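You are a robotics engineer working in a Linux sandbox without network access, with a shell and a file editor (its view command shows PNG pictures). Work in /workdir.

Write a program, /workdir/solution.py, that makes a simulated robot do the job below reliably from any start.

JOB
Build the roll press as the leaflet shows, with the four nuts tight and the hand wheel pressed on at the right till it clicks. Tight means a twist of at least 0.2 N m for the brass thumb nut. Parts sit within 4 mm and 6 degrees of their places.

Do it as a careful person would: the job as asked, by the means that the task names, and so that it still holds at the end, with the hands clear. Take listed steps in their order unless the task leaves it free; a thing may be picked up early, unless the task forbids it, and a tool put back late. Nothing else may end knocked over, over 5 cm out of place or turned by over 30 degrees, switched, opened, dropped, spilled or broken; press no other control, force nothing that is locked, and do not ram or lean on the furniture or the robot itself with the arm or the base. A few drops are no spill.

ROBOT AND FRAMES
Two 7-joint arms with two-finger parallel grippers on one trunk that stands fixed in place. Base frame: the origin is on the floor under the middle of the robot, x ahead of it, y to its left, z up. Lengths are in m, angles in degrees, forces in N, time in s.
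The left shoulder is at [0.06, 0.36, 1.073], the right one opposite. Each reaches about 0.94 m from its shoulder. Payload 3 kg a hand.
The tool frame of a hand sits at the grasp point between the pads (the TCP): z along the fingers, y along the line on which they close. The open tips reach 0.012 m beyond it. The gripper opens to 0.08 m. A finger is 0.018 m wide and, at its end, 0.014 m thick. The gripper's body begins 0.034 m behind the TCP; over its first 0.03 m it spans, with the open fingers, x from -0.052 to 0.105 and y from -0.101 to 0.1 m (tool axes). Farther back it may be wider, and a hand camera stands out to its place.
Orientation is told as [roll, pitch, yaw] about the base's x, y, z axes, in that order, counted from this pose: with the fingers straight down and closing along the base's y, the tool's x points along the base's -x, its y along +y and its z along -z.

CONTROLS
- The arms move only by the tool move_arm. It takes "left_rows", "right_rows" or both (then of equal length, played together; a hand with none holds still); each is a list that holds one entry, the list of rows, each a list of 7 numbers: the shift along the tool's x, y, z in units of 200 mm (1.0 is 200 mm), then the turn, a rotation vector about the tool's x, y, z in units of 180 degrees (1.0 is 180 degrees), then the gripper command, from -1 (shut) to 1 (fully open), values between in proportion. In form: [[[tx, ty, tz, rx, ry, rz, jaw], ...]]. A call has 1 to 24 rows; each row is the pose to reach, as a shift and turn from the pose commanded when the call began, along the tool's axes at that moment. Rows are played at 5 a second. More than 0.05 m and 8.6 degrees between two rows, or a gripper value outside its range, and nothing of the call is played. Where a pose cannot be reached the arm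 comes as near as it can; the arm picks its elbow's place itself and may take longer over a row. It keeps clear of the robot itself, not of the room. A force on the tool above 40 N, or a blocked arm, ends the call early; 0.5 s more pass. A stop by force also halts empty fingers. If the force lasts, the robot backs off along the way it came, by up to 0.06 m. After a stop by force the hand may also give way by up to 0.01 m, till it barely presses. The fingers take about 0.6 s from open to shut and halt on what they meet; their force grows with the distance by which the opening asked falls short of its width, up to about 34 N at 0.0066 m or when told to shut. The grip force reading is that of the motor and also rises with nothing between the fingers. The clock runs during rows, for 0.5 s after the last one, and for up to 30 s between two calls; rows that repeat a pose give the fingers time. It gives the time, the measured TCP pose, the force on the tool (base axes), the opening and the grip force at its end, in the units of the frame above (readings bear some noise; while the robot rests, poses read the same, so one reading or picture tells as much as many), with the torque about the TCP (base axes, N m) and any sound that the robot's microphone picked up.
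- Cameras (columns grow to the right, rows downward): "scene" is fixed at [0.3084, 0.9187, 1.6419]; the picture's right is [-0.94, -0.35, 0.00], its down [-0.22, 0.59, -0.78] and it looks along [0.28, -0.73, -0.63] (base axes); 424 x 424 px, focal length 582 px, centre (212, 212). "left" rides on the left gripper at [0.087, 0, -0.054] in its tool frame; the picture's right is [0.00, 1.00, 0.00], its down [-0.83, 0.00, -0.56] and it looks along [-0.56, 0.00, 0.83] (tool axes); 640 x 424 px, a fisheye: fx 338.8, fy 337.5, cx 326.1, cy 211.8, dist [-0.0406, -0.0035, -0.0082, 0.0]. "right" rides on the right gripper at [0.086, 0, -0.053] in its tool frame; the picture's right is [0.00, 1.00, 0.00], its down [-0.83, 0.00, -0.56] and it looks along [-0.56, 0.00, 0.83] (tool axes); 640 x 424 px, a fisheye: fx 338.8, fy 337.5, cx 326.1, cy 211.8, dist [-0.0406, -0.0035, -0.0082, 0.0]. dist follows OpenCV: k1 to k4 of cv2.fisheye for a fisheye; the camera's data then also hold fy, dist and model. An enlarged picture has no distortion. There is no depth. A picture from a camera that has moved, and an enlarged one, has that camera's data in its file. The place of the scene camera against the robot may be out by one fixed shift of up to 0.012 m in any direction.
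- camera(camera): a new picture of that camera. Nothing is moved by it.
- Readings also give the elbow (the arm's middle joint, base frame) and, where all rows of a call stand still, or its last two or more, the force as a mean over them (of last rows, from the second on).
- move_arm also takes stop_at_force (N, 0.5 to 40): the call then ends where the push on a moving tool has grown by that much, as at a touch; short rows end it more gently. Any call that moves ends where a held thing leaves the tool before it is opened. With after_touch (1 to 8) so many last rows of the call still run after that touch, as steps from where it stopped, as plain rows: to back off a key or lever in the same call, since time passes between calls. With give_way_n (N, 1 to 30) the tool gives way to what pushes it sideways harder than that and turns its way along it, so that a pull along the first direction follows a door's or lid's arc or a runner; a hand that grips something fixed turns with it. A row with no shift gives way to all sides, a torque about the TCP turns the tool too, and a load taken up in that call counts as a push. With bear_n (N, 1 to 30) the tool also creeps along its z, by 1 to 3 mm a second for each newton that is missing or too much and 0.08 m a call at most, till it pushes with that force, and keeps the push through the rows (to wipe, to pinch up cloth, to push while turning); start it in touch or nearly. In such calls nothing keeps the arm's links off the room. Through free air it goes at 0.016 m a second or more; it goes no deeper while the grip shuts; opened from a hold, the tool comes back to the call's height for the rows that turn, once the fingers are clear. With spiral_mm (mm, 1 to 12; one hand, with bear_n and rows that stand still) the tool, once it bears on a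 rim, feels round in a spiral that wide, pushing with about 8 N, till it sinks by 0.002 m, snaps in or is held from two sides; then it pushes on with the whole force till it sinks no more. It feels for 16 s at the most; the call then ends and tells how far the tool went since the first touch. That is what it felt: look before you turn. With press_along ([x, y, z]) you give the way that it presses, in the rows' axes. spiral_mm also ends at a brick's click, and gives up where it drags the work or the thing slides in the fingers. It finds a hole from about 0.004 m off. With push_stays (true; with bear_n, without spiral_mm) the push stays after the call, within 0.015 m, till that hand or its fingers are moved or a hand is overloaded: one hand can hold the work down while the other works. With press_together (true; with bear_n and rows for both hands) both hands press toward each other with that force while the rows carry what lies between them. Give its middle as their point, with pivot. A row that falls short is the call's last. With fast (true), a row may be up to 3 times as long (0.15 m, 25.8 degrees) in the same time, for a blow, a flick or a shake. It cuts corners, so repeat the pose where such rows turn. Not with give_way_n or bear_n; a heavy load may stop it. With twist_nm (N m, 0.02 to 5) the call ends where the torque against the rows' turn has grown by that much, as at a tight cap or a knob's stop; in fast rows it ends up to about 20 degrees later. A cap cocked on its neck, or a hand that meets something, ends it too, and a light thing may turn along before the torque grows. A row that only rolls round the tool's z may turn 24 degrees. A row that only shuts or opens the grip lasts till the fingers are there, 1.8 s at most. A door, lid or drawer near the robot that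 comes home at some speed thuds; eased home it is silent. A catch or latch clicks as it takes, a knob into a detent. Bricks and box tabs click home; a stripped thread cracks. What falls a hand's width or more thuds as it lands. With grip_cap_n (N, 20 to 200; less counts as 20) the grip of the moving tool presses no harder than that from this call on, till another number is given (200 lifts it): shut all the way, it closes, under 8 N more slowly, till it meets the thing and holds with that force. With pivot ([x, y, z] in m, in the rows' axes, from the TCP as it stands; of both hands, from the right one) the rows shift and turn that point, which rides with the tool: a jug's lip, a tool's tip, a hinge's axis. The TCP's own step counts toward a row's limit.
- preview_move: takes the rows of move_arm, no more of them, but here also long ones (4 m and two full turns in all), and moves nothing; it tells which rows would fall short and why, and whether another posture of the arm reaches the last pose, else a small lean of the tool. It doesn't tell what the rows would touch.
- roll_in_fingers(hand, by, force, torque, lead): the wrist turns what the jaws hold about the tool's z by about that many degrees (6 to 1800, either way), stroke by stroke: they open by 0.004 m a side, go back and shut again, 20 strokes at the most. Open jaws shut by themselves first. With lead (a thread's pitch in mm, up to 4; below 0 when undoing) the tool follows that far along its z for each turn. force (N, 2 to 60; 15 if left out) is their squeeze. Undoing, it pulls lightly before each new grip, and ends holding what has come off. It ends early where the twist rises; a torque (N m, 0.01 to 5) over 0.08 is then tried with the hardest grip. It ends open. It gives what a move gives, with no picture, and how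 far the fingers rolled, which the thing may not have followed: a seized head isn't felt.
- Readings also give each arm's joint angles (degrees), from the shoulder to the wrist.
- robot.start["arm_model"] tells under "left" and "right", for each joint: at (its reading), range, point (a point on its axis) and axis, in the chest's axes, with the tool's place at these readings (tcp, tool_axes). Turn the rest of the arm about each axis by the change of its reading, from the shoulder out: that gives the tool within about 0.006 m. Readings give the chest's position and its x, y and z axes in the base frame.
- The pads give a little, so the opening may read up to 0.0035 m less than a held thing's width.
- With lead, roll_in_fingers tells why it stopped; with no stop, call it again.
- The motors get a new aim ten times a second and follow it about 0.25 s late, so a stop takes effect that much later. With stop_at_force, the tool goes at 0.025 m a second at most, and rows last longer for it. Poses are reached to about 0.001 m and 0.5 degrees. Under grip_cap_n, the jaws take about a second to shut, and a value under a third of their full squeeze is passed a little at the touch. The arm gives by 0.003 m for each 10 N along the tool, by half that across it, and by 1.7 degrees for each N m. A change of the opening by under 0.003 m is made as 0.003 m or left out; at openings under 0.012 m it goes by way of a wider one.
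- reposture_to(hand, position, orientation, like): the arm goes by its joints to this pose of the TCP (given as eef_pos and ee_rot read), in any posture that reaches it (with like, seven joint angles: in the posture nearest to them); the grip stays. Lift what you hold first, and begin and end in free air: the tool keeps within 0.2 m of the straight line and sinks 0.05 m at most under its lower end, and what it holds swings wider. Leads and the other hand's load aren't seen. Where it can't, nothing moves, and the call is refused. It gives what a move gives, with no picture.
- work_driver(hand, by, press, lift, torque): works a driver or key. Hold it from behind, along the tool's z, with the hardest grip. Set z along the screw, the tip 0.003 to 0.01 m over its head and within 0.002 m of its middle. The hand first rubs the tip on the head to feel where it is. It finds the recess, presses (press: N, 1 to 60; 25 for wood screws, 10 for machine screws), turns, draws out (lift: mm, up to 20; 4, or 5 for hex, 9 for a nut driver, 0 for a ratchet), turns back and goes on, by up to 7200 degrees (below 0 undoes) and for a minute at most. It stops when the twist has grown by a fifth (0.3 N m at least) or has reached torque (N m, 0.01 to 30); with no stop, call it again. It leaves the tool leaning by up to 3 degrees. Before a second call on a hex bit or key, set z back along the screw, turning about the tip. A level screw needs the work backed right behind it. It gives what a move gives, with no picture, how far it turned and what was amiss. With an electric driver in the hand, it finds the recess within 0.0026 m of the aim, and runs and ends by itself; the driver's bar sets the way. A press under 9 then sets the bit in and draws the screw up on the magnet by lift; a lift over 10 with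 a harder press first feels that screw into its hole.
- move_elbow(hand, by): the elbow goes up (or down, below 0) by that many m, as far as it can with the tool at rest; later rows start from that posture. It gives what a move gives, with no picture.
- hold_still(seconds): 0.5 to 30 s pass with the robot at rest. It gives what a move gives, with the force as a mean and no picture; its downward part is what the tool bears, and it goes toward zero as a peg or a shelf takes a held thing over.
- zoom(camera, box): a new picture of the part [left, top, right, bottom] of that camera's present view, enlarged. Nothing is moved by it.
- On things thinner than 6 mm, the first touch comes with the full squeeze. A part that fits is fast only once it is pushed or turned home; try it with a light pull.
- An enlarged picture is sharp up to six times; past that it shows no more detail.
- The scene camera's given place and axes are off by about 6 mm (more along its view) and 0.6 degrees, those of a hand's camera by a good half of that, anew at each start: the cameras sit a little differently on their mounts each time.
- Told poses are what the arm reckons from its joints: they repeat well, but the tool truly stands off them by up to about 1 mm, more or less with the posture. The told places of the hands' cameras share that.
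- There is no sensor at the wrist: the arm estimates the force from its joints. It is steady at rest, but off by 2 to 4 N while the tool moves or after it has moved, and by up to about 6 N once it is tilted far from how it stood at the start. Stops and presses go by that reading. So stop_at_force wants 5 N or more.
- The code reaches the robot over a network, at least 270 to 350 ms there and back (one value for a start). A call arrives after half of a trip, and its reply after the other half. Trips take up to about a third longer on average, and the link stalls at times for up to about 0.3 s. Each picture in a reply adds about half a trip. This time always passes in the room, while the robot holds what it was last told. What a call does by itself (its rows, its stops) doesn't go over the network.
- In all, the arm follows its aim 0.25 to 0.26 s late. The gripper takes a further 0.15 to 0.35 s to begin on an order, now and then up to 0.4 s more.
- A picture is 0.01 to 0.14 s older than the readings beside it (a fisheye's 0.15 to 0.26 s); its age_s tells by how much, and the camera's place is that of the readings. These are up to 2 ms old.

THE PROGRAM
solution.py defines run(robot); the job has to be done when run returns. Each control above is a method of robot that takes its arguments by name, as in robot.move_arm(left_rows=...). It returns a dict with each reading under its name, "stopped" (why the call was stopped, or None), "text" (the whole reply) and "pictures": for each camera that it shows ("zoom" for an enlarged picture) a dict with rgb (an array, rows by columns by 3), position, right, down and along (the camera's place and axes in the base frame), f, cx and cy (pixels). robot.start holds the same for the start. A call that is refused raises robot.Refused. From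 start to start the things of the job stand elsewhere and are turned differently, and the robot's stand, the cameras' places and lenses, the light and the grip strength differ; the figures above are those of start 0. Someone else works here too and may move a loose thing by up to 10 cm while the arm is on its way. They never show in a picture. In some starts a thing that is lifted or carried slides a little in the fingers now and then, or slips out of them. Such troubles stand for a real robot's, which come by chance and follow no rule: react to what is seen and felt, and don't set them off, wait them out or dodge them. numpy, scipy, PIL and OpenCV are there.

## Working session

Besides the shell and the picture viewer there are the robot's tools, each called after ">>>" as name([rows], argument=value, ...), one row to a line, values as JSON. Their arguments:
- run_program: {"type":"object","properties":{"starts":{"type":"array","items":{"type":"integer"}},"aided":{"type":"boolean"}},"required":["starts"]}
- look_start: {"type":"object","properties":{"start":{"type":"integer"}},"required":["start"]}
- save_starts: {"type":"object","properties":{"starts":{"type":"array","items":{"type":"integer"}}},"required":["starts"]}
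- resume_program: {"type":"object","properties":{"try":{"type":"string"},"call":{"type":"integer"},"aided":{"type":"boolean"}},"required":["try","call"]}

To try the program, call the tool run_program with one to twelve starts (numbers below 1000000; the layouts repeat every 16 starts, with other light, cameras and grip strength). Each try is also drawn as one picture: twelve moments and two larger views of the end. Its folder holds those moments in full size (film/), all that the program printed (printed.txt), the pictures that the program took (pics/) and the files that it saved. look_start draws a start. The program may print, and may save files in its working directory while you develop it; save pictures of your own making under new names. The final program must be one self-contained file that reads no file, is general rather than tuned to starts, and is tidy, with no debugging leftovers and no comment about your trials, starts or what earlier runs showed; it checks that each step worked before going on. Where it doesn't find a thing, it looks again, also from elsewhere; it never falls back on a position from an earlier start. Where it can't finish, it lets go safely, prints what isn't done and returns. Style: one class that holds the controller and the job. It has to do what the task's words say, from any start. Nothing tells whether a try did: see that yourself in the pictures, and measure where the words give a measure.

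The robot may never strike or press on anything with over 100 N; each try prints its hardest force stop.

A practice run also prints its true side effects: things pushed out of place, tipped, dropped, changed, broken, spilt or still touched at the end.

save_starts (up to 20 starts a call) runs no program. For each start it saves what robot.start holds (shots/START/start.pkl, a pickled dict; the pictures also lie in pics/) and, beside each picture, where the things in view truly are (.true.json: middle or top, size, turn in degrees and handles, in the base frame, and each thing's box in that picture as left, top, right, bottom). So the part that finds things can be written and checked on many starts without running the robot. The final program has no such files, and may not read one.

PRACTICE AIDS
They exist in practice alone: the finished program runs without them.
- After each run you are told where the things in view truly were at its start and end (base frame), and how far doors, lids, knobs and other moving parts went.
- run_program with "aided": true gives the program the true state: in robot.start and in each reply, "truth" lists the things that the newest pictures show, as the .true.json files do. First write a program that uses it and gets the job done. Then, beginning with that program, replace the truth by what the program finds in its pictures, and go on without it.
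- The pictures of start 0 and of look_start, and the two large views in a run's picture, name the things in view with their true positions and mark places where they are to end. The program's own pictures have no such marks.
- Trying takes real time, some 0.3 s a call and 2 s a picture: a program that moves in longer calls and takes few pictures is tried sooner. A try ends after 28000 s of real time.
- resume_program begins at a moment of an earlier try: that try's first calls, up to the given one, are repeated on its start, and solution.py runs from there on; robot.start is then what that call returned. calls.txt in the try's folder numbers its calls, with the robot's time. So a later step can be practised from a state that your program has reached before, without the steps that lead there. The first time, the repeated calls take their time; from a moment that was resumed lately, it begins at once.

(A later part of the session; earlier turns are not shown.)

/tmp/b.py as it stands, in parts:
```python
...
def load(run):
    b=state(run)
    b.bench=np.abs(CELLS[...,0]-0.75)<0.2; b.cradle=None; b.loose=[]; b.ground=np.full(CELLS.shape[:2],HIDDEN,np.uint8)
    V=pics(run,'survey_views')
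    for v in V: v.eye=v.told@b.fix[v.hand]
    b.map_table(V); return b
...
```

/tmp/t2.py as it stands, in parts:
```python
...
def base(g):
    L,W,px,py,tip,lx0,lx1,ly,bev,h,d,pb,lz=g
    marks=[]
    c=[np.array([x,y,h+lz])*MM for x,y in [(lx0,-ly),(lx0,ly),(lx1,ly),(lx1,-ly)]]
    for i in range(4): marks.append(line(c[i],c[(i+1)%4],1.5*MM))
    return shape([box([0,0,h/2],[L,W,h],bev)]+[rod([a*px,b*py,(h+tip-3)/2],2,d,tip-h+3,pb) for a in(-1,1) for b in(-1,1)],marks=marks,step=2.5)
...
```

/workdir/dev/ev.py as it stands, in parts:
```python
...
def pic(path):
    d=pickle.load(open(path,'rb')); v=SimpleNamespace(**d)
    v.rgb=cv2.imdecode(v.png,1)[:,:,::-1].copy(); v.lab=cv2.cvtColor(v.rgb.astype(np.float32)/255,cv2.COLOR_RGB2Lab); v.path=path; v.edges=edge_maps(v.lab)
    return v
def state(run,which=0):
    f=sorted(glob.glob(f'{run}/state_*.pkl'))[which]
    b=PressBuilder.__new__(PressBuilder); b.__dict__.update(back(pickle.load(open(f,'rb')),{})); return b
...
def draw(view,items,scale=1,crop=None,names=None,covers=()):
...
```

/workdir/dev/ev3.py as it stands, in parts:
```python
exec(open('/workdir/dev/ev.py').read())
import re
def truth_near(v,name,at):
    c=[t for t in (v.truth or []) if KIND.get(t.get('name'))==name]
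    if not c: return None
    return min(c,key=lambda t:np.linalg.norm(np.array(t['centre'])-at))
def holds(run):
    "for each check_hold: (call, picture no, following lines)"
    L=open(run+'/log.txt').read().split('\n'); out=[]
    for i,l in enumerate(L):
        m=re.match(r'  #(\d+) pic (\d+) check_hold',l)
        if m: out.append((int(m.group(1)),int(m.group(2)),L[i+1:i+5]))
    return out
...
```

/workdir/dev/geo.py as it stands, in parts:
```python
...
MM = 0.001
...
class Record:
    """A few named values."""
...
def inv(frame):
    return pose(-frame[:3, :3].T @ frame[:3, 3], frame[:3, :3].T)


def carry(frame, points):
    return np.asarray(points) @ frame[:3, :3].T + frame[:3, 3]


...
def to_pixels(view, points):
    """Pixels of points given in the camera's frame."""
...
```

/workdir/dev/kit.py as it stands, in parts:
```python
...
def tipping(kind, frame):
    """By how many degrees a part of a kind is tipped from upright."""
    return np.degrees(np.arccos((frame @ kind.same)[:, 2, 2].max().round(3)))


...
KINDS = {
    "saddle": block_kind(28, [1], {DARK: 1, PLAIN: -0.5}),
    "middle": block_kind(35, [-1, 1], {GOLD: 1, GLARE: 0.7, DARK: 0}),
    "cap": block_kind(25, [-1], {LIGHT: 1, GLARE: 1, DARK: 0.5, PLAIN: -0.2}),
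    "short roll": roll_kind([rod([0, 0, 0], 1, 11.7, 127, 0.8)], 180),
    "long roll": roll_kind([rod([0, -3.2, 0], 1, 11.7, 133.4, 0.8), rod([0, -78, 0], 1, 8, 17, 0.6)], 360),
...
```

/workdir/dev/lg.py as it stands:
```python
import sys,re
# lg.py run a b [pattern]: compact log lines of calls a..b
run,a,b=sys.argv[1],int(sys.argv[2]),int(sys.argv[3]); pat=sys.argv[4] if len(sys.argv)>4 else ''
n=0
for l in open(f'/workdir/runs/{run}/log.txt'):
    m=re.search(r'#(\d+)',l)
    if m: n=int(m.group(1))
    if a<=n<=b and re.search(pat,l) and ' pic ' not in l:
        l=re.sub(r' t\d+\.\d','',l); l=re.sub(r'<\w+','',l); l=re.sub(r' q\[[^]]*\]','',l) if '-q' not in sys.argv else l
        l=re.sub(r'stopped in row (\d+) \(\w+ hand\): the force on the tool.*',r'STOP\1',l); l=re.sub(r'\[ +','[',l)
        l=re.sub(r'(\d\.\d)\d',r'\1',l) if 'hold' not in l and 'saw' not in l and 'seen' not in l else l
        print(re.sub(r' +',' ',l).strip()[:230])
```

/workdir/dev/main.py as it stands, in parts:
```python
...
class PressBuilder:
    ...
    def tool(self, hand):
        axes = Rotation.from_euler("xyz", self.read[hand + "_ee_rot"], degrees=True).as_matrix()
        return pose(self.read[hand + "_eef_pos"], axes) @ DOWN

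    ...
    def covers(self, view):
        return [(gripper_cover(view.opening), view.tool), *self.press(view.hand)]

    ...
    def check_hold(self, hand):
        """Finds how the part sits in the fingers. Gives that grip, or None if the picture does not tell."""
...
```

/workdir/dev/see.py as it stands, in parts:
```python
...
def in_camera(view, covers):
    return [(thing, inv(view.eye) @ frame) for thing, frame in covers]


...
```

```bash
cd /workdir && python3 dev/lg.py 010_start6 56 75 'feel_in|travel' | cut -c1-110; echo; python3 dev/lg.py 010_start10 203 232 'feel_in|travel' | cut -c1-110
```

```text
#56 l feel_in 782.1 51.8 914.7 -180 -0 -5 e[-0.2 0.2 0.2] 0.3 F[-1.8 -0.6 1.2] w19.9
#57 l feel_in 781.8 52.1 908.6 -180 -0 -5 e[-0.5 0.5 24.3] 0.3 F[0.4 -1. 0.5] w19.9 STOP1
#58 l feel_in 782.1 51.5 915.7 -180 -0 -5 e[0.3 -0.6 -0.9] 0.0 F[-1.8 -1.2 -1.3] w19.9
#60 l feel_in 782.2 51.9 914.5 -181 -0 -6 e[-1.4 -2.0 -0.0] 0.5 F[-5.1 -1.8 1.3] w19.9
#61 l feel_in 782.1 52.7 908.4 -180 -0 -6 e[-1.5 -1.2 24.2 ] 0.3 F[-4.3 -1.2 0.7] w19.9 STOP1
#62 l feel_in 782.0 52.2 914.4 -180 0 -6 e[-0.1 -0.5 -2. ] 0.3 F[-9. -1.3 -2.8] w19.9
#64 l feel_in 782.0 52.5 914.5 -180 -0 -6 e[0.9 0.2 -0.2] 0.0 F[-4.4 -2.7 -1.5] w19.9
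#65 l feel_in 782.1 52.8 908.4 -180 -0 -6 e[1.0 0.5 26.8 ] 0.3 F[-2.4 -1.8 1.9] w19.9 STOP1
#66 l feel_in 782.0 52.7 914.3 -180 -0 -6 e[-0.1 -0.1 -2.1] 0.2 F[-2.8 -2.3 -2.3] w19.9
#68 l feel_in 782.1 52.6 914.3 -180 0 -5 e[-1.5 0.2 0.3] 0.5 F[-11.9 2.4 1.4] w19.9
#69 l feel_in 782.2 52.1 908.5 -180 -0 -5 e[-1.4 -0.2 24.3] 0.3 F[-7. 0.5 2.3] w19.9 STOP1
#70 l feel_in 782.2 52.1 914.2 -180 -0 -6 e[0. 0. -2.3] 0.2 F[-6.6 -2.1 -2.1] w19.9
#72 l feel_in 782.1 52.6 914.0 -180 -0 -6 e[1.2 -1.3 -0.4] 0.1 F[-2.4 -5. -0.5] w19.9
#73 l feel_in 782.1 52.7 908.5 -180 -0 -6 e[1.2 -1.2 24.4] 0.1 F[-4.2 -3.1 2.4] w19.9 STOP1
#74 l feel_in 782.1 52.8 914.8 -180 -0 -6 e[0. 0.1 -1.7] 0.0 F[-2.6 -4.2 -0.6] w19.9
#75 l travel 712.6 160.9 791.6 -180 -0 -6 e[2.6 2.2 -0.3] 0.4 F[-0.9 0.1 -0.2] w19.9

#204 l feel_in 782.3 52.2 945.5 -180 0 0 e[0.6 -0.1 -0.0] 0.2 F[1.1 -1.6 -3.6] w19.9
#205 l feel_in 781.7 52.1 936.8 -180 0 0 e[0.0 -0.2 55.5] 0.3 F[-2.5 -1. -3.3] w19.9 STOP1
#206 l feel_in 782.5 52.3 945.0 -180 0 0 e[0.8 0.2 0.2] 0.1 F[-0.2 -2.9 -3.1] w19.9
#208 l feel_in 781.8 52.4 942.7 -180 -0 0 e[0.1 0.0 -0.1 ] 0.4 F[-0.4 -0.1 -4.6] w19.9
#209 l feel_in 781.5 52.7 915.3 -180 -0 0 e[-0.1 0.3 34.0] 0.3 F[-0.8 -0.2 -4.4] w19.9 STOP2
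#210 l feel_in 781.5 52.6 923.2 -180 -0 0 e[0. -0.1 -0.1] 0.1 F[-2.8 -0.4 -2.3] w19.9
#212 l feel_in 781.6 52.7 922.3 -180 -0 0 e[-0.0 -1.2 1.0] 0.4 F[-3.2 -0.8 -2.9] w19.9
#213 l feel_in 781.6 52.7 915.9 -180 -0 -0 e[-0.0 -1.2 34.6] 0.3 F[-2.7 -1.9 -2.1] w19.9 STOP1
#214 l feel_in 781.5 52.9 922.6 -180 -0 -0 e[-0.1 0.2 -1.3] 0.0 F[-3.1 -0.6 -5.5] w19.9
#216 l feel_in 781.7 51.9 922.3 -180 0 0 e[0.0 1.1 0.4] 0.5 F[-3.3 1.1 -3.4] w19.9
#217 l feel_in 781.6 51.2 915.9 -180 0 0 e[-0.0 0.4 34.7] 0.4 F[-1.3 0.3 -2.9] w19.9 STOP1
#218 l feel_in 781.7 52.3 922.8 -180 1 0 e[0.1 1.1 -1.1] 0.2 F[-2.2 -1.4 -4.6] w19.9
#220 l feel_in 781.7 52.3 922.4 -180 -0 1 e[-1.3 -0.8 0.4] 0.4 F[-5.9 -2.7 -1.2] w19.9
#221 l feel_in 781.5 52.3 911.3 -180 -0 1 e[-1.5 -0.8 30.0] 0.6 F[-6.7 -0.1 -2.3] w19.9 STOP1
#222 l feel_in 781.6 52.5 917.9 -180 -0 0 e[0.1 0.2 -1.4] 0.4 F[-6.9 -1.7 -5.4] w19.9
#224 l feel_in 781.4 52.6 917.6 -180 -0 -0 e[1.2 1.0 0.3] 0.6 F[-4.7 -1.1 -4.1] w19.9
#225 l feel_in 781.4 52.7 915.3 -180 -0 -0 e[1.2 1.1 34.1] 0.6 F[-1.8 -0.8 -4.4] w19.9 STOP1
#226 l feel_in 781.8 52.8 923.3 -180 -0 -0 e[0.4 0.1 0. ] 0.0 F[-2.8 -1. -4.1] w19.9
#228 l feel_in 781.8 51.2 922.4 -180 0 0 e[-1.2 -0.3 1.0] 0.5 F[-7.8 1.4 -1. ] w19.9
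#229 l feel_in 782.0 51.2 916.1 -180 0 0 e[-1.0 -0.3 34.9 ] 0.5 F[-7.6 0.8 -1.4] w19.9 STOP1
#230 l feel_in 781.8 51.5 922.4 -180 0 0 e[-0.2 0.3 -1.7] 0.2 F[-6.9 0.1 -3.9] w19.9
#232 l feel_in 781.8 52.8 922.0 -180 -0 -0 e[1.5 -0.3 -0.0] 0.3 F[-2.2 -2.2 -4.8] w19.9
```

```bash
cd /workdir && python3 dev/ev3.py 'spr|nut|roll|whe' runs/010_* | sed 's/ start/\nstart/g' | grep -E "STOP|roll|shor|long|tilt ([3-9]|[1-9][0-9])" | cut -c1-170
```

```text
start1 75 shor [-1.39 -0.34 1.35] [0.01 -1.12 -0.06] s0.95 tilt 90 | ok 777.5 88.8 810.8 90 -1 -34 [ 2.8 1.4 -3.7]
start1 117 long [-2.48 -0.29 2.67] [0.01 -0.5 -0.11] s0.91 tilt 90 | ok 777.0 87.5 845.7 90 -0 -36 [ 3. 1.7 -3.6]
start1 198 spri [1.89 0.06 -1.36] [-0.02 11.77 0.01] s0.86 tilt 0 | STOP 754.9 149.2 930.2 -60 -23 -14 [ 1. -0.2 0.1] S930.2 S930.2 S929.9 S929.7 S929.6 S929.6 S929.4
start1 337 nut [-1.53 -0.31 1.21] [0.02 -0.52 -0.01] s0.99 tilt 0 | STOP 805.9 46.7 917.3 60 21 -13 [ 2.1 2.7 -0.5]
start1 351 whee [-1.4 -0.34 1.6 ] [-0.12 -0.14 0.03] s0.88 tilt None | STOP ? 
start10 186 shor [-1.67 -0.28 2.1 ] [0.03 0.64 -0.35] s0.85 tilt 90 | ok 778.8 -11.5 814.1 90 1 -6 [-0.8 0.1 -7. ]
start10 291 long [-3.94 -0.63 -4.02] [0.08 0.43 -0.04] s0.55 tilt 87 | STOP 779.0 2.8 848.0 266 -11 -43 [-2.6 -1.5 -6.4]
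start10 345 long [-2.49 -0.63 0.8 ] [0.02 -1.34 0.37] s0.88 tilt 90 | ok 778.2 -12.3 844.8 90 -1 -34 [-0.6 0.8 -6.6]
start10 562 nut [-2.43 -0.23 1.9 ] [-0.04 -0.17 -0.01] s0.98 tilt 0 | STOP 808.8 52.4 926.5 -165 3 -10 [-0.3 0.7 -0.8] ok
start10 582 whee [-0.57 -0.51 0.41] [-0.1 0.36 0. ] s0.80 tilt None | STOP ? 
start11 105 shor [0.64 0.51 0.99] [-0.04 -0.48 0.03] s0.72 tilt 90 | ok 781.0 -100.1 810.4 90 -0 0 [ 0.1 2. -6.2]
start11 180 long [0.16 0.5 2.71] [-0.05 5.18 -0.29] s0.70 tilt 90 | ok 780.8 -109.2 848.2 90 5 -0 [ 1.1 2.2 -3.3]
start11 393 nut [0.4 0.51 1.18] [0.06 0.24 -0. ] s0.99 tilt 0 | STOP 754.0 -48.4 915.0 75 1 0 [ 0.2 3.5 -1.6]
start11 420 whee [0.82 0.58 0.5 ] [0.01 0.47 0. ] s0.85 tilt None | STOP ? 
start3 90 shor [-1.18 1.25 2.89] [-0.19 0.05 -0.21] s0.84 tilt 90 | ok 779.8 -9.3 815.1 90 0 -6 [-2.4 2. -4.7]
start3 134 long [-0.73 1.19 1.88] [-0.1 -0.75 -0.09] s0.86 tilt 90 | ok 780.5 -8.0 847.1 90 -1 -8 [-3.8 3.7 -3.5]
start3 244 spri [-1.06 0.93 0.96] [0.05 0.92 0.01] s0.95 tilt 0 | STOP 808.2 -50.2 928.2 165 -3 -9 [-2.4 1.9 1.3] S928.8 S929.1 S927.5 S928.9 ok
start3 338 nut [-0.49 0.9 1.47] [-0.05 -1.01 0.02] s0.93 tilt 0 | STOP 807.2 52.3 918.3 45 17 -17 [1.6 3.4 1.3]
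start3 392 whee [0.04 1.07 0.63] [0.02 0.25 0. ] s0.82 tilt None | STOP ? 
start4 107 shor [-1.55 -0.32 2.15] [0.01 -0.53 0.08] s0.92 tilt 90 | ok 779.8 -101.2 811.0 90 -1 -0 [ 0.5 0.3 -4.6]
start4 149 long [-2.08 -0.19 1.91] [0. 0.39 -0.53] s0.85 tilt 90 | ok 779.6 -110.7 845.1 89 0 0 [ 1.4 -1.4 -6. ]
start4 256 nut [-1.47 -0.37 0.68] [0.08 0.22 -0. ] s0.98 tilt 0 | STOP 806.0 -151.6 913.9 60 0 0 [1.2 0.5 2.1]
start4 291 nut [-1.68 -0.37 1.84] [0. -0.09 0. ] s0.99 tilt 0 | STOP 751.7 -152.3 915.0 60 -0 -0 [0.3 0.4 2. ]
start4 318 nut [-1.76 -0.45 1.31] [0.04 0.13 0.01] s0.97 tilt 0 | STOP 808.4 -46.8 926.7 180 -0 -10 [-1.5 1.1 0.8] S928.5 ok
start4 340 whee [-0.11 -0.36 0.96] [-0. 0.74 -0. ] s0.93 tilt None | STOP ? 
start5 71 shor [-0.65 1. 1.18] [-0.11 -1.29 0.16] s0.94 tilt 90 | ok 780.3 -9.5 814.2 90 -1 -8 [-0.9 -0.5 -3.8]
start5 112 long [0.01 0.28 3.21] [0.01 3.17 1.12] s0.69 tilt 90 | ok 780.1 -9.1 846.7 91 3 -6 [-0.2 0.1 -4.6]
start5 155 spri [-1.22 0.99 1.16] [0.01 0.13 -0. ] s0.98 tilt 0 | STOP 753.6 -52.9 906.3 60 -0 -0 [ 0.3 -1.3 -1.4] ok
start5 202 spri [0.4 0.06 -0.12] [0.01 7.51 -0. ] s0.66 tilt 0 | STOP 806.6 51.5 929.5 -30 -9 -15 [ 0.2 -1.3 2.6] S930.2 S930.4 S930.2 S930.3 S930.4 S930.3 S930.2
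start5 260 nut [-1.73 0.54 1.87] [-0.01 -0.06 0. ] s0.94 tilt 0 | STOP 752.5 52.9 915.0 -75 -0 -0 [ 1.5 -0.3 2.5]
start5 310 nut [-0.48 1.11 0.9 ] [-0.07 0.33 -0.01] s0.98 tilt 1 | STOP 807.6 -51.1 927.0 165 -3 -9 [ 0.8 -1.1 -0.6] S927.1 S927.7 ok
start5 336 nut [-5.8 0.22 5.31] [0.06 7.61 -0.04] s0.83 tilt 0 | STOP 803.1 46.5 926.5 45 23 -23 [ 1.7 -2. 1. ] S926.3 S926.4 S926.2 S926.3 S925.9 S925.9 S916.2
start5 393 whee [0.82 1.02 0.97] [-0.63 -0.06 0.23] s0.81 tilt None | STOP ? 
start6 158 shor [-2.66 0.27 2.91] [-0.03 1.11 -0.64] s0.78 tilt 90 | ok 780.3 -12.3 815.8 90 1 -6 [-3.4 0.1 -3.6]
start6 203 long [-1.18 0.14 1.43] [-0.01 0.93 -0.61] s0.90 tilt 90 | ok 780.3 -10.8 845.5 90 1 -8 [-2.9 -0.9 -4. ]
start6 261 spri [-0.37 0.56 -0.06] [-0. -6.56 -0. ] s0.77 tilt 1 | STOP 752.4 52.9 906.6 -60 5 3 [-1.8 -1.1 2.1] S907.0 S906.7 S907.6 S907.6 S907.5 S906.7 S906.8
start6 306 spri [-0.04 0.51 0.32] [-0.06 -6.74 -0. ] s0.76 tilt 0 | STOP 752.7 52.6 906.8 -60 5 3 [-0.1 0.4 1.4] S907.3 S907.0 S907.1 S907.5 S907.3 S907.9 S904.8
start6 404 nut [-2.92 0.49 1.32] [-0.02 0.03 0. ] s0.98 tilt 0 | STOP 752.7 53.8 914.6 -75 -0 -0 [ 3.3 -1.4 0.6]
start6 466 nut [-1.63 -0.14 0.46] [0.22 -0.6 -0.1 ] s0.95 tilt 1 | STOP 806.8 51.2 917.6 45 18 -17 [1.7 0.3 1.6]
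start6 480 whee [-1.09 -0.21 0.11] [0.04 -0.22 0. ] s0.91 tilt None | STOP ? 
start7 89 shor [2.48 0.02 2.32] [-0. 0.32 -0.24] s0.84 tilt 90 | ok 779.7 196.8 810.7 -90 -0 -0 [-0.3 -1.5 -2.8]
start7 130 long [0.34 1.15 0.13] [-0.09 1.34 0.18] s0.82 tilt 90 | ok 774.9 201.4 847.8 95 13 -48 [-1.1 2.3 -6.6]
start8 72 shor [-1.65 0.2 1.58] [-0.01 -0.39 -0.13] s0.84 tilt 90 | ok 778.1 89.0 809.6 90 -0 -34 [ 1.1 1.4 -3.4]
start8 113 long [-1.26 0.19 1.34] [-0.01 -0.47 -0.13] s0.87 tilt 90 | ok 778.4 88.8 844.4 90 -0 -36 [ 0.7 0.7 -3.7]
start8 249 nut [-0.96 -0.33 1.41] [-0.03 0.16 0. ] s0.87 tilt 0 | STOP 806.7 152.8 915.6 -60 -0 -0 [ 3.1 -0.1 0. ]
start8 354 whee [0.31 0.21 0.12] [-0.14 0.27 0. ] s0.85 tilt None | STOP ? 
start9 78 shor [-1.8 -0.55 1.57] [0.06 -0.55 0.12] s0.97 tilt 90 | ok 779.5 -11.6 815.4 90 -0 -6 [ 1.9 1.2 -4.2]
start9 124 long [-1.99 -0.6 0.88] [0.02 -0.67 -0.16] s0.96 tilt 90 | ok 780.3 -11.5 845.9 90 -1 -6 [-1.7 1.1 -3.3]
start9 488 nut [-2.23 -0.52 0.58] [0.03 0.61 0.01] s0.95 tilt 0 | STOP 810.5 -54.6 929.1 165 -2 -9 [-2.9 0.5 -1. ] S918.7
start9 544 whee [-0.09 -0.49 0.32] [-0.06 -0. 0. ] s0.96 tilt None | STOP ?  
```

```bash
cd /workdir && cat > dev/ev4.py <<'EOF'
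exec(open('/workdir/dev/ev3.py').read().split("if __name__")[0])
# error of hold fits against the truth, by kind (tool axes)
import collections
class Off(PressBuilder):
    def picture(s,hand,of=None): return s.v
    def width(s,hand): return s.v.opening
    def has_slipped(s,hand): return False
def cases(runs):
  for run in runs:
    prev=None; b=state(run,1); b.__class__=Off
    for call,n,nxt in holds(run):
        first=prev is None or call-prev>4; prev=call
        if not first: continue
        v=pic(f'{run}/p{n:03d}_check_hold.pkl'); name,held=v.held
        t=truth_near(v,name,v.tool[:3,3])
        if not t or np.linalg.norm(t['centre']-v.tool[:3,3])>0.05: continue
        b.v=v; b.built=v.built; b.held={v.hand:Record(name=name,pose=held,grip=Record(width=v.opening))}
        true_base=np.array([0.78,round(v.base[1,3],1),0.78]); off=v.base[:3,3]-true_base
        yield run,call,b,v,name,held,t,np.array(t['centre'])+off
if __name__=='__main__':
  E=collections.defaultdict(list)
  for run,call,b,v,name,held,t,true in cases(sys.argv[1:]):
        b.check_hold(v.hand); load=b.held[v.hand]; est=v.tool@load.pose; nom=v.tool@held
        mid=np.array([0,-9.5*MM*(name=='long roll'),0])
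        R=v.tool[:3,:3].T; e=R@(carry(est,mid)-true)/MM; n=R@(carry(nom,mid)-true)/MM
        tilt=lambda f: tipping(KINDS[name],f) if 'roll' not in name else abs(np.degrees(np.arcsin(f[2,1])))
        E[name].append([*e,*n,tilt(est)-t['tilt'],tilt(nom)-t['tilt']])
        if name!='wheel' and (np.linalg.norm(e)>2.6 or ('roll' not in name and abs(tilt(est)-t['tilt'])>4)): print(run[9:],call,os.path.basename(v.path)[:4],name,'est',e.round(1),'nom',n.round(1),'tilt est/nom/true',round(tilt(est)),round(tilt(nom)),t['tilt'],'s%.2f'%load.share)
  for k,a in E.items(): a=np.array(a); print(k,len(a),'median',np.median(a,0),'mad',1.48*np.median(abs(a-np.median(a,0)),0))
EOF
OMP_NUM_THREADS=1 python3 dev/ev4.py runs/010_*
```

```text
start1 117 p035 long roll est [-3.2  0.4  1.7] nom [-0.8  0.7 -0.9] tilt est/nom/true 0 0 90 s0.91
start1 198 p053 spring est [ 4.   0.6 -2.7] nom [ 1.1  0.6 -0.9] tilt est/nom/true 12 0 0 s0.86
start1 231 p061 spring est [-4.3  0.2  5.5] nom [ 3.8  0.5 -2.4] tilt est/nom/true 0 0 10 s0.83
start10 291 p079 long roll est [-21.7  -0.4   6.9] nom [-17.8   0.2  10.9] tilt est/nom/true 1 0 87 s0.55
start11 180 p055 long roll est [-2.2 -0.5  2.7] nom [-2.6 -1.   0.1] tilt est/nom/true 5 0 90 s0.70
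start4 45 p018 saddle est [-0.9 -0.6  2.4] nom [ 0.7 -0.1  0.1] tilt est/nom/true 0 0 0 s0.75
start4 149 p044 long roll est [-2.7  0.8  2.1] nom [-0.6  1.   0.2] tilt est/nom/true 0 0 90 s0.85
start5 56 p021 saddle est [-1.3 -0.4  2.4] nom [-0.2 -1.   0.4] tilt est/nom/true 0 0 0 s0.77
start5 112 p033 long roll est [-1.8 -0.6  3.9] nom [-1.9 -0.9  0.8] tilt est/nom/true 3 0 90 s0.69
start5 202 p052 spring est [ 2.4 -0.4 -0.4] nom [ 1.3 -0.5 -0.1] tilt est/nom/true 7 0 0 s0.66
start5 235 p060 spring est [ 6.4 -1.4 -3.1] nom [ 5.2 -1.3 -2.4] tilt est/nom/true 0 0 15 s0.77
start5 336 p079 nut est [-3.8 -0.6  6.3] nom [ 0.9 -0.8  1.6] tilt est/nom/true 8 0 0 s0.83
start6 158 p047 short roll est [-0.6  1.   2.7] nom [ 2.   0.7 -0.4] tilt est/nom/true 1 0 90 s0.78
start6 203 p058 long roll est [-2.3  0.2  2.1] nom [-1.2  0.   0.7] tilt est/nom/true 1 0 90 s0.90
start6 261 p070 spring est [1.5 0.5 0.5] nom [ 2.5 -0.   0.6] tilt est/nom/true 6 0 1 s0.77
start6 294 p078 spring est [ 1.4 -0.1  1. ] nom [ 1.6 -0.1  0.9] tilt est/nom/true 0 0 7 s0.82
start6 306 p081 spring est [ 1.6 -0.3  0.5] nom [ 2.3 -0.8  0.2] tilt est/nom/true 7 0 0 s0.76
start6 339 p089 spring est [ 7.2 -0.1 -2.7] nom [ 2.1 -0.2  0.4] tilt est/nom/true 12 0 6 s0.75
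start8 113 p033 long roll est [-2.5  0.5  1.3] nom [-1.2  0.3 -0. ] tilt est/nom/true 0 0 90 s0.87
start8 229 p058 spring est [0.4 0.  2.2] nom [ 1.9 -0.1 -0.4] tilt est/nom/true 4 0 0 s0.81
start9 124 p036 long roll est [-2.2  0.7  1.3] nom [-0.2  1.3  0.4] tilt est/nom/true 1 0 90 s0.96
saddle 29 median [-0.655  0.092  1.435  0.907  0.238  0.044  0.     0.   ] mad [0.307 0.319 0.597 1.079 0.608 0.825 0.    0.   ]
short roll 11 median [ -0.786   0.426   1.337   0.595   0.483  -0.265 -89.276 -89.942] mad [0.318 0.323 0.323 0.625 0.622 0.629 0.371 0.062]
middle 22 median [-0.369 -0.137  1.614  1.163 -0.014 -0.579  0.     0.   ] mad [0.505 0.315 0.385 0.67  0.576 0.579 0.    0.   ]
long roll 11 median [ -2.249   0.159   1.739  -1.195   0.186   0.13  -89.182 -89.815] mad [0.586 0.484 0.732 0.846 1.242 0.448 0.912 0.14 ]
cap 23 median [ 0.119 -0.122  1.071  0.76  -0.2    0.142  0.     0.   ] mad [0.696 0.475 0.303 0.686 0.477 0.352 0.    0.   ]
spring 46 median [-0.289  0.038  1.173  0.996 -0.067  0.202  0.     0.   ] mad [0.474 0.485 0.476 0.952 0.872 0.665 0.    0.   ]
nut 37 median [-0.637 -0.031  1.279  0.688  0.179  0.127  0.     0.   ] mad [0.467 0.31  0.312 0.893 0.891 0.398 0.    0.   ]
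```

```bash
cd /workdir && cat > /tmp/a.py <<'EOF'
exec(open('/workdir/dev/ev4.py').read().split("if __name__")[0])
want={('start1',198),('start5',202),('start5',336),('start6',261),('start10',291),('start7',130),('start6',306),('start3',244)}
ims=[]
for run,call,b,v,name,held,t,true in cases(['runs/010_start%d'%k for k in (1,3,5,6,7,10)]):
    if (run[9:],call) in want:
        b.check_hold(v.hand); est=v.tool@b.held[v.hand].pose
        im=draw(v,[(KINDS[name].shape,est)],scale=2.2 if 'roll' not in name else 0.9,covers=in_camera(v,b.covers(v)))
        c=(to_pixels(v,carry(inv(v.eye),est[:3,3]))*(2.2 if 'roll' not in name else 0.9)).astype(int)
        im=cv2.warpAffine(im,np.float32([[1,0,160-c[0]],[0,1,160-c[1]]]),(320,320)); cv2.putText(im,f'{run[14:]}/{call}',(3,14),0,0.5,(0,255,255),1); ims.append(im)
cv2.imwrite('v/a.png',np.vstack([np.hstack(ims[:4]),np.hstack(ims[4:8])]))
EOF
OMP_NUM_THREADS=1 python3 /tmp/a.py
```

```text
Traceback (most recent call last):
  File "/tmp/a.py", line 1, in <module>
    exec(open('/workdir/dev/ev4.py').read().split("if __name__")[0])
    ~~~~^^^^^^^^^^^^^^^^^^^^^^^^^^^^^^^^^^^^^^^^^^^^^^^^^^^^^^^^^^^^
  File "<string>", line 1
    exec(open('/workdir/dev/ev3.py').read().split("
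                                                  ^
SyntaxError: unterminated string literal (detected at line 1)
```

View /workdir/v/a.png

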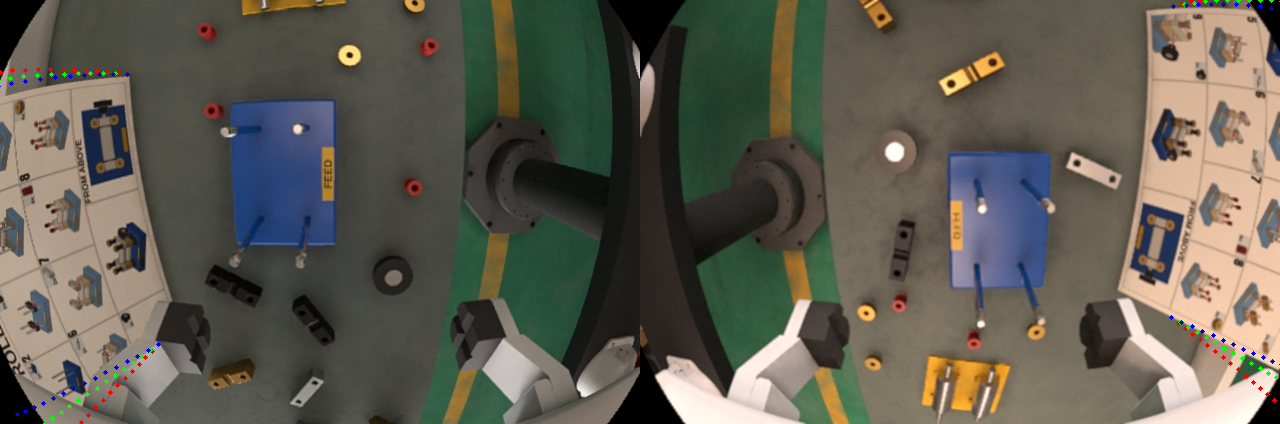

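```bash
cd /workdir && sed -i "1s/.*/__name__='lib'; exec(open('\/workdir\/dev\/ev4.py').read())/" /tmp/a.py && sed -i "1s/.*/_n=__name__; __name__='lib'; exec(open('\/workdir\/dev\/ev3.py').read()); __name__=_n/" dev/ev4.py && OMP_NUM_THREADS=1 python3 /tmp/a.py && echo done
```

```text
done
```

View /workdir/v/a.png

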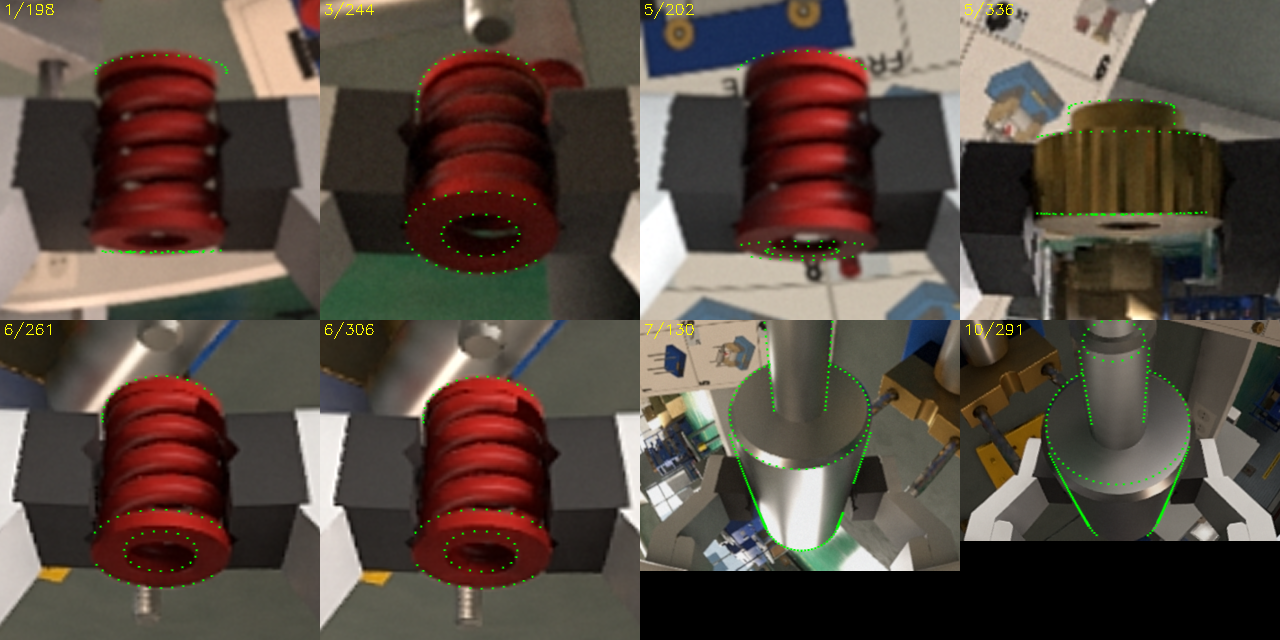

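```bash
cd /workdir && python3 dev/lg.py 010_start10 280 347 'plan|hold|stop|!!|saw|set_jaws|seen|pick_up' | cut -c1-200; echo; python3 dev/lg.py 010_start7 120 141 '' | cut -c1-170
```

```text
seen middle 0.99 -2.1
plan[0.9s] long roll right c34 w34 pick 744.6 -278.7 759.3 82 10 -1 -> press 780.1 -0.4 845.1 91 10 -4
saw[0.3s] long/0(744,-276,172) s0.70 f0.68 | n 12 -> 12
plan[5.1s] long roll right c72 w34 pick 743.5 -275.6 763.3 82 10 -1 -> press 776.1 -0.4 847.5 266 -11 -44
saw[0.3s] long/0(744,-276,172) s0.61 f0.66 | n 12 -> 12
#285 r pick_up 743.4 -275.3 801.9 82 10 -1 e[-0.2 0.6 -0.4] 0.2 F[-0.1 0.2 -0.5] w40.9
#286 r pick_up 743.8 -276.4 762.7 82 10 -1 e[0.1 -0.4 -0.6] 0.1 F[-0.1 -1.6 -1.6] w40.9
#287 r set_jaws 743.7 -276.5 763.1 82 10 -1 e[-0.0 -0.4 -0.0] 0.1 F[-1. -1.2 -1. ] w33.6
#288 r pick_up 743.3 -276.2 788.4 82 10 -1 e[-0.4 0.0 0.2] 0.1 F[-1.5 0.3 -7.8] w33.6
hold long roll [-3.94 -0.63 -4.02] [0.08 0.43 -0.04] s0.55
#293 r feel_in 779.0 2.8 848.0 266 -11 -43 e[-0.7 0.0 4.9] 0.3 F[-2.6 -1.5 -6.4] w33.6 STOP3
hold long roll [0.77 -0.01 -1.13] [0.01 2.26 0.06] s0.77
!! setback: the long roll has slid too far in the fingers
hold long roll [0.92 0.04 -0.15] [-0. 0.48 -0.01] s0.77
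#300 r set_jaws 659.0 -207.0 757.7 90 13 2 e[-0.2 0.1 0.6] 0.3 F[-1.2 -0.1 0.1] w41.4
saw[0.3s] long/0(660,-208,180) s0.48 f0.67; nut/0(606,-255,0) s0.94 f0.82 | n 12 -> 12
plan[5.4s] long roll right c54 w34 pick 660.6 -198.7 759.3 -90 0 6 -> press 780.0 -9.4 845.1 90 0 -6
saw[1.3s] cap/1(661,-219,-89) s0.57 f0.90; spri/0(616,-153,0) s0.91 f0.90 | n 12 -> 12
saw[1.2s] spri/0(676,-60,0) s1.00 f0.91; nut/0(595,-434,0) s0.90 f0.94; spri/0(665,-453,0) s0.91 f0.94; nut/0(615,-362,0) s0.88 f0.92 | n 12 -> 12
saw[2.2s] whee/0(663,84,0) s0.87 f0.87; cap/0(731,232,120) s0.75 f0.66 | n 12 -> 12
saw[0.8s] whee/0(663,84,0) s0.87 f0.84; cap/0(731,233,120) s0.74 f0.72 | n 12 -> 12
saw[1.6s] spri/0(676,-60,0) s0.99 f0.91; nut/0(595,-433,0) s0.92 f0.97; spri/0(665,-453,0) s0.83 f0.95; nut/0(615,-361,0) s0.88 f0.95 | n 12 -> 12
saw[1.3s] spri/0(677,-60,0) s0.95 f0.90 | n 12 -> 12
saw[1.1s] | n 12 -> 12
saw[0.5s] | n 12 -> 12
saw[1.7s] spri/0(664,-454,0) s0.91 f0.98; nut/0(594,-434,0) s0.81 f0.92; nut/0(614,-362,0) s0.79 f0.94 | n 12 -> 12
saw[1.0s] long/0(660,-207,-0) s0.78 f0.65; nut/0(615,-362,0) s0.90 f0.95; spri/0(665,-454,0) s1.00 f0.88; nut/0(594,-435,0) s0.84 f0.92 | n 12 -> 12
plan[0.3s] long roll right c18 w34 pick 660.0 -216.4 759.3 90 0 -0 -> press 780.0 -9.4 845.1 90 0 -6
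saw[0.5s] long/0(661,-208,-0) s0.46 f0.68; nut/0(606,-255,0) s0.92 f0.85 | n 12 -> 12
#330 r pick_up 660.9 -217.2 798.7 90 0 0 e[0.3 -0.6 0.3] 0.3 F[-0.7 -0.4 -1.1] w44.1
#331 r pick_up 660.5 -216.2 759.6 90 0 0 e[-0.1 0.3 0.2] 0.3 F[-0.3 1.6 0.2] w44.1
#332 r set_jaws 660.3 -216.2 759.1 90 0 0 e[-0.2 0.2 -0.3] 0.3 F[-0.9 1. 0.2] w33.2
#333 r pick_up 660.2 -216.8 783.9 90 -0 0 e[-0.2 -0.4 -0.4] 0.3 F[0.1 -0.3 -8. ] w33.2
#334 r travel 695.5 -155.8 880.0 90 0 -2 e[-84.5 -146.3 -65.5] 4.2 F[-1.1 0. -1. ] w0.0 stopped in row 5 (right hand): the held thing left the tool; the commanded pose is now the measured one
!! setback: stopped in row 5 (right hand): the held thing left the tool; the commanded pose is now the measured one
#335 r set_jaws 695.5 -155.8 880.6 90 0 -2 e[0. 0. 0.6] 0.1 F[-0.3 0.2 0. ] w79.8
saw[2.1s] long/0(710,-174,3) s0.56 f0.69; spri/0(676,-60,0) s1.00 f0.95; nut/0(615,-361,0) s0.88 f0.96 | n 11 -> 12
plan[4.6s] long roll right c55 w34 pick 710.0 -183.2 759.3 93 0 -0 -> press 779.1 -9.4 844.8 90 0 -36
saw[0.8s] long/0(710,-175,2) s0.42 f0.62; spri/0(616,-154,0) s0.90 f0.89 | n 12 -> 12
#340 r pick_up 710.4 -184.4 799.0 92 -0 0 e[-0.3 -0.4 0.6] 0.2 F[-0.1 -0.1 -0.7] w43.7
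#341 r pick_up 710.3 -183.8 759.0 92 -0 0 e[-0.4 0.2 -0.3] 0.2 F[-1.7 0.5 -1.2] w43.7
#342 r set_jaws 710.5 -184.0 758.9 92 -0 0 e[-0.1 -0.0 -0.3] 0.1 F[-0.9 0. -1.2] w33.6
#343 r pick_up 710.3 -183.8 783.1 92 -0 0 e[-0.2 0.1 -1.0] 0.2 F[-1.2 0.8 -6.5] w33.6
hold long roll [-2.49 -0.63 0.8 ] [0.02 -1.34 0.37] s0.88

seen middle 0.98 -1.9
== long roll #120 real426
plan[3.3s] long roll right c136 w34 pick 788.7 -115.1 769.4 126 9 4 -> press 775.1 200.9 847.2 95 11 -49
#121 l travel 600.0 700.8 1019.0 20 -0 -0 e[0. 0.8 -1.3] 0.4 F[0.1 -0.6 2.2] w36.0
#122 r travel 787.9 -114.9 833.8 127 9 4 e[-0.7 0.2 -0.5] 0.3 F[-2.9 -1.8 -1.8] w41.3
#123 r travel 788.0 -115.2 833.9 127 9 4 e[-0.6 -0.0 -0.4] 0.3 F[-2.8 -1.9 -1.7] w41.3
saw[0.3s] long/0(790,-115,36) s0.68 f0.36 | n 12 -> 12
#125 r pick_up 789.1 -115.9 808.5 127 9 4 e[-0.3 -0.3 0.1] 0.2 F[-1.3 -0.5 -1.5] w41.3
#126 r pick_up 788.8 -115.5 769.3 127 9 4 e[-0.6 0.0 -0.0] 0.3 F[-0.8 -0.1 1.3] w41.3
#127 r set_jaws 789.0 -115.9 769.3 127 9 4 e[-0.2 -0.3 -0.0] 0.2 F[-1. -0.4 1.2] w33.5
#128 r pick_up 789.3 -115.4 793.7 127 9 5 e[0.1 0.2 -0.6] 0.2 F[-1.4 -0.2 -7.9] w33.5
#129 r travel 774.9 201.2 947.3 95 11 -49 e[-0.1 0.3 -0.3] 0.3 F[-2.2 0.6 -6.9] w33.5
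hold long roll [0.34 1.15 0.13] [-0.09 1.34 0.18] s0.82
#131 r feel_in 775.0 201.9 938.3 95 13 -48 e[-0.8 0.7 -0.4] 0.2 F[-2.8 -0.2 -7.9] w33.5
#132 r feel_in 774.9 201.4 847.8 95 13 -48 e[-0.9 0.2 0.9] 0.2 F[-1.1 2.3 -6.6] w33.5
#133 r set_jaws 775.1 200.9 848.0 95 13 -47 e[-0.4 -0.3 0.8] 0.1 F[-1.7 0.1 1.7] w40.4
#134 r let_go 776.0 201.8 961.6 95 13 -47 e[0.5 0.6 -0.2 ] 0.1 F[-0.8 -0.1 -2.4] w40.6
seen long roll 0.34 2.1
#136 r travel 664.1 168.7 966.4 -33 2 -7 e[0.3 -0.3 -0.6] 0.1 F[-1.7 0. -1.1] w40.6
#137 r travel 644.3 163.6 967.4 -55 0 -0 e[-0.0 0.2 -0.3] 0.1 F[-0.6 1.4 0.2] w40.6
seen long roll 0.43 69.0
#139 r travel 690.0 201.4 980.4 10 0 -25 e[0.3 0.5 -0.4] 0.2 F[-0.8 0.2 -1.4] w40.6
seen long roll 0.51 91.6
#141 r travel 759.8 91.1 1000.7 90 25 -10 e[0.1 0.2 -0.1] 0.2 F[-1.5 -0.9 -1.7] w40.6
```

```bash
cd /workdir && grep -E "pic [0-9]+ approach" runs/010_start10/log.txt | awk -F'[# ]+' '$2>=280 && $2<=340' | tr '\n' ' '; cat > /tmp/a.py <<'EOF'
exec(open('/workdir/dev/ev.py').read())
ims=[]
for n in (77,78,83,93):
    f=glob.glob(f'runs/010_start10/p{n:03d}_*')[0]; v=pic(f); im=v.rgb[:,:,::-1].copy(); cv2.putText(im,os.path.basename(f),(3,14),0,0.5,(0,255,255),1); ims.append(im)
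cv2.imwrite('v/a.png',np.vstack([np.hstack(ims[:2]),np.hstack(ims[2:4])]))
EOF
python3 /tmp/a.py
```

```text
  #282 pic 77 approach   #284 pic 78 approach   #305 pic 83 approach   #329 pic 93 approach   #339 pic 95 approach 
```

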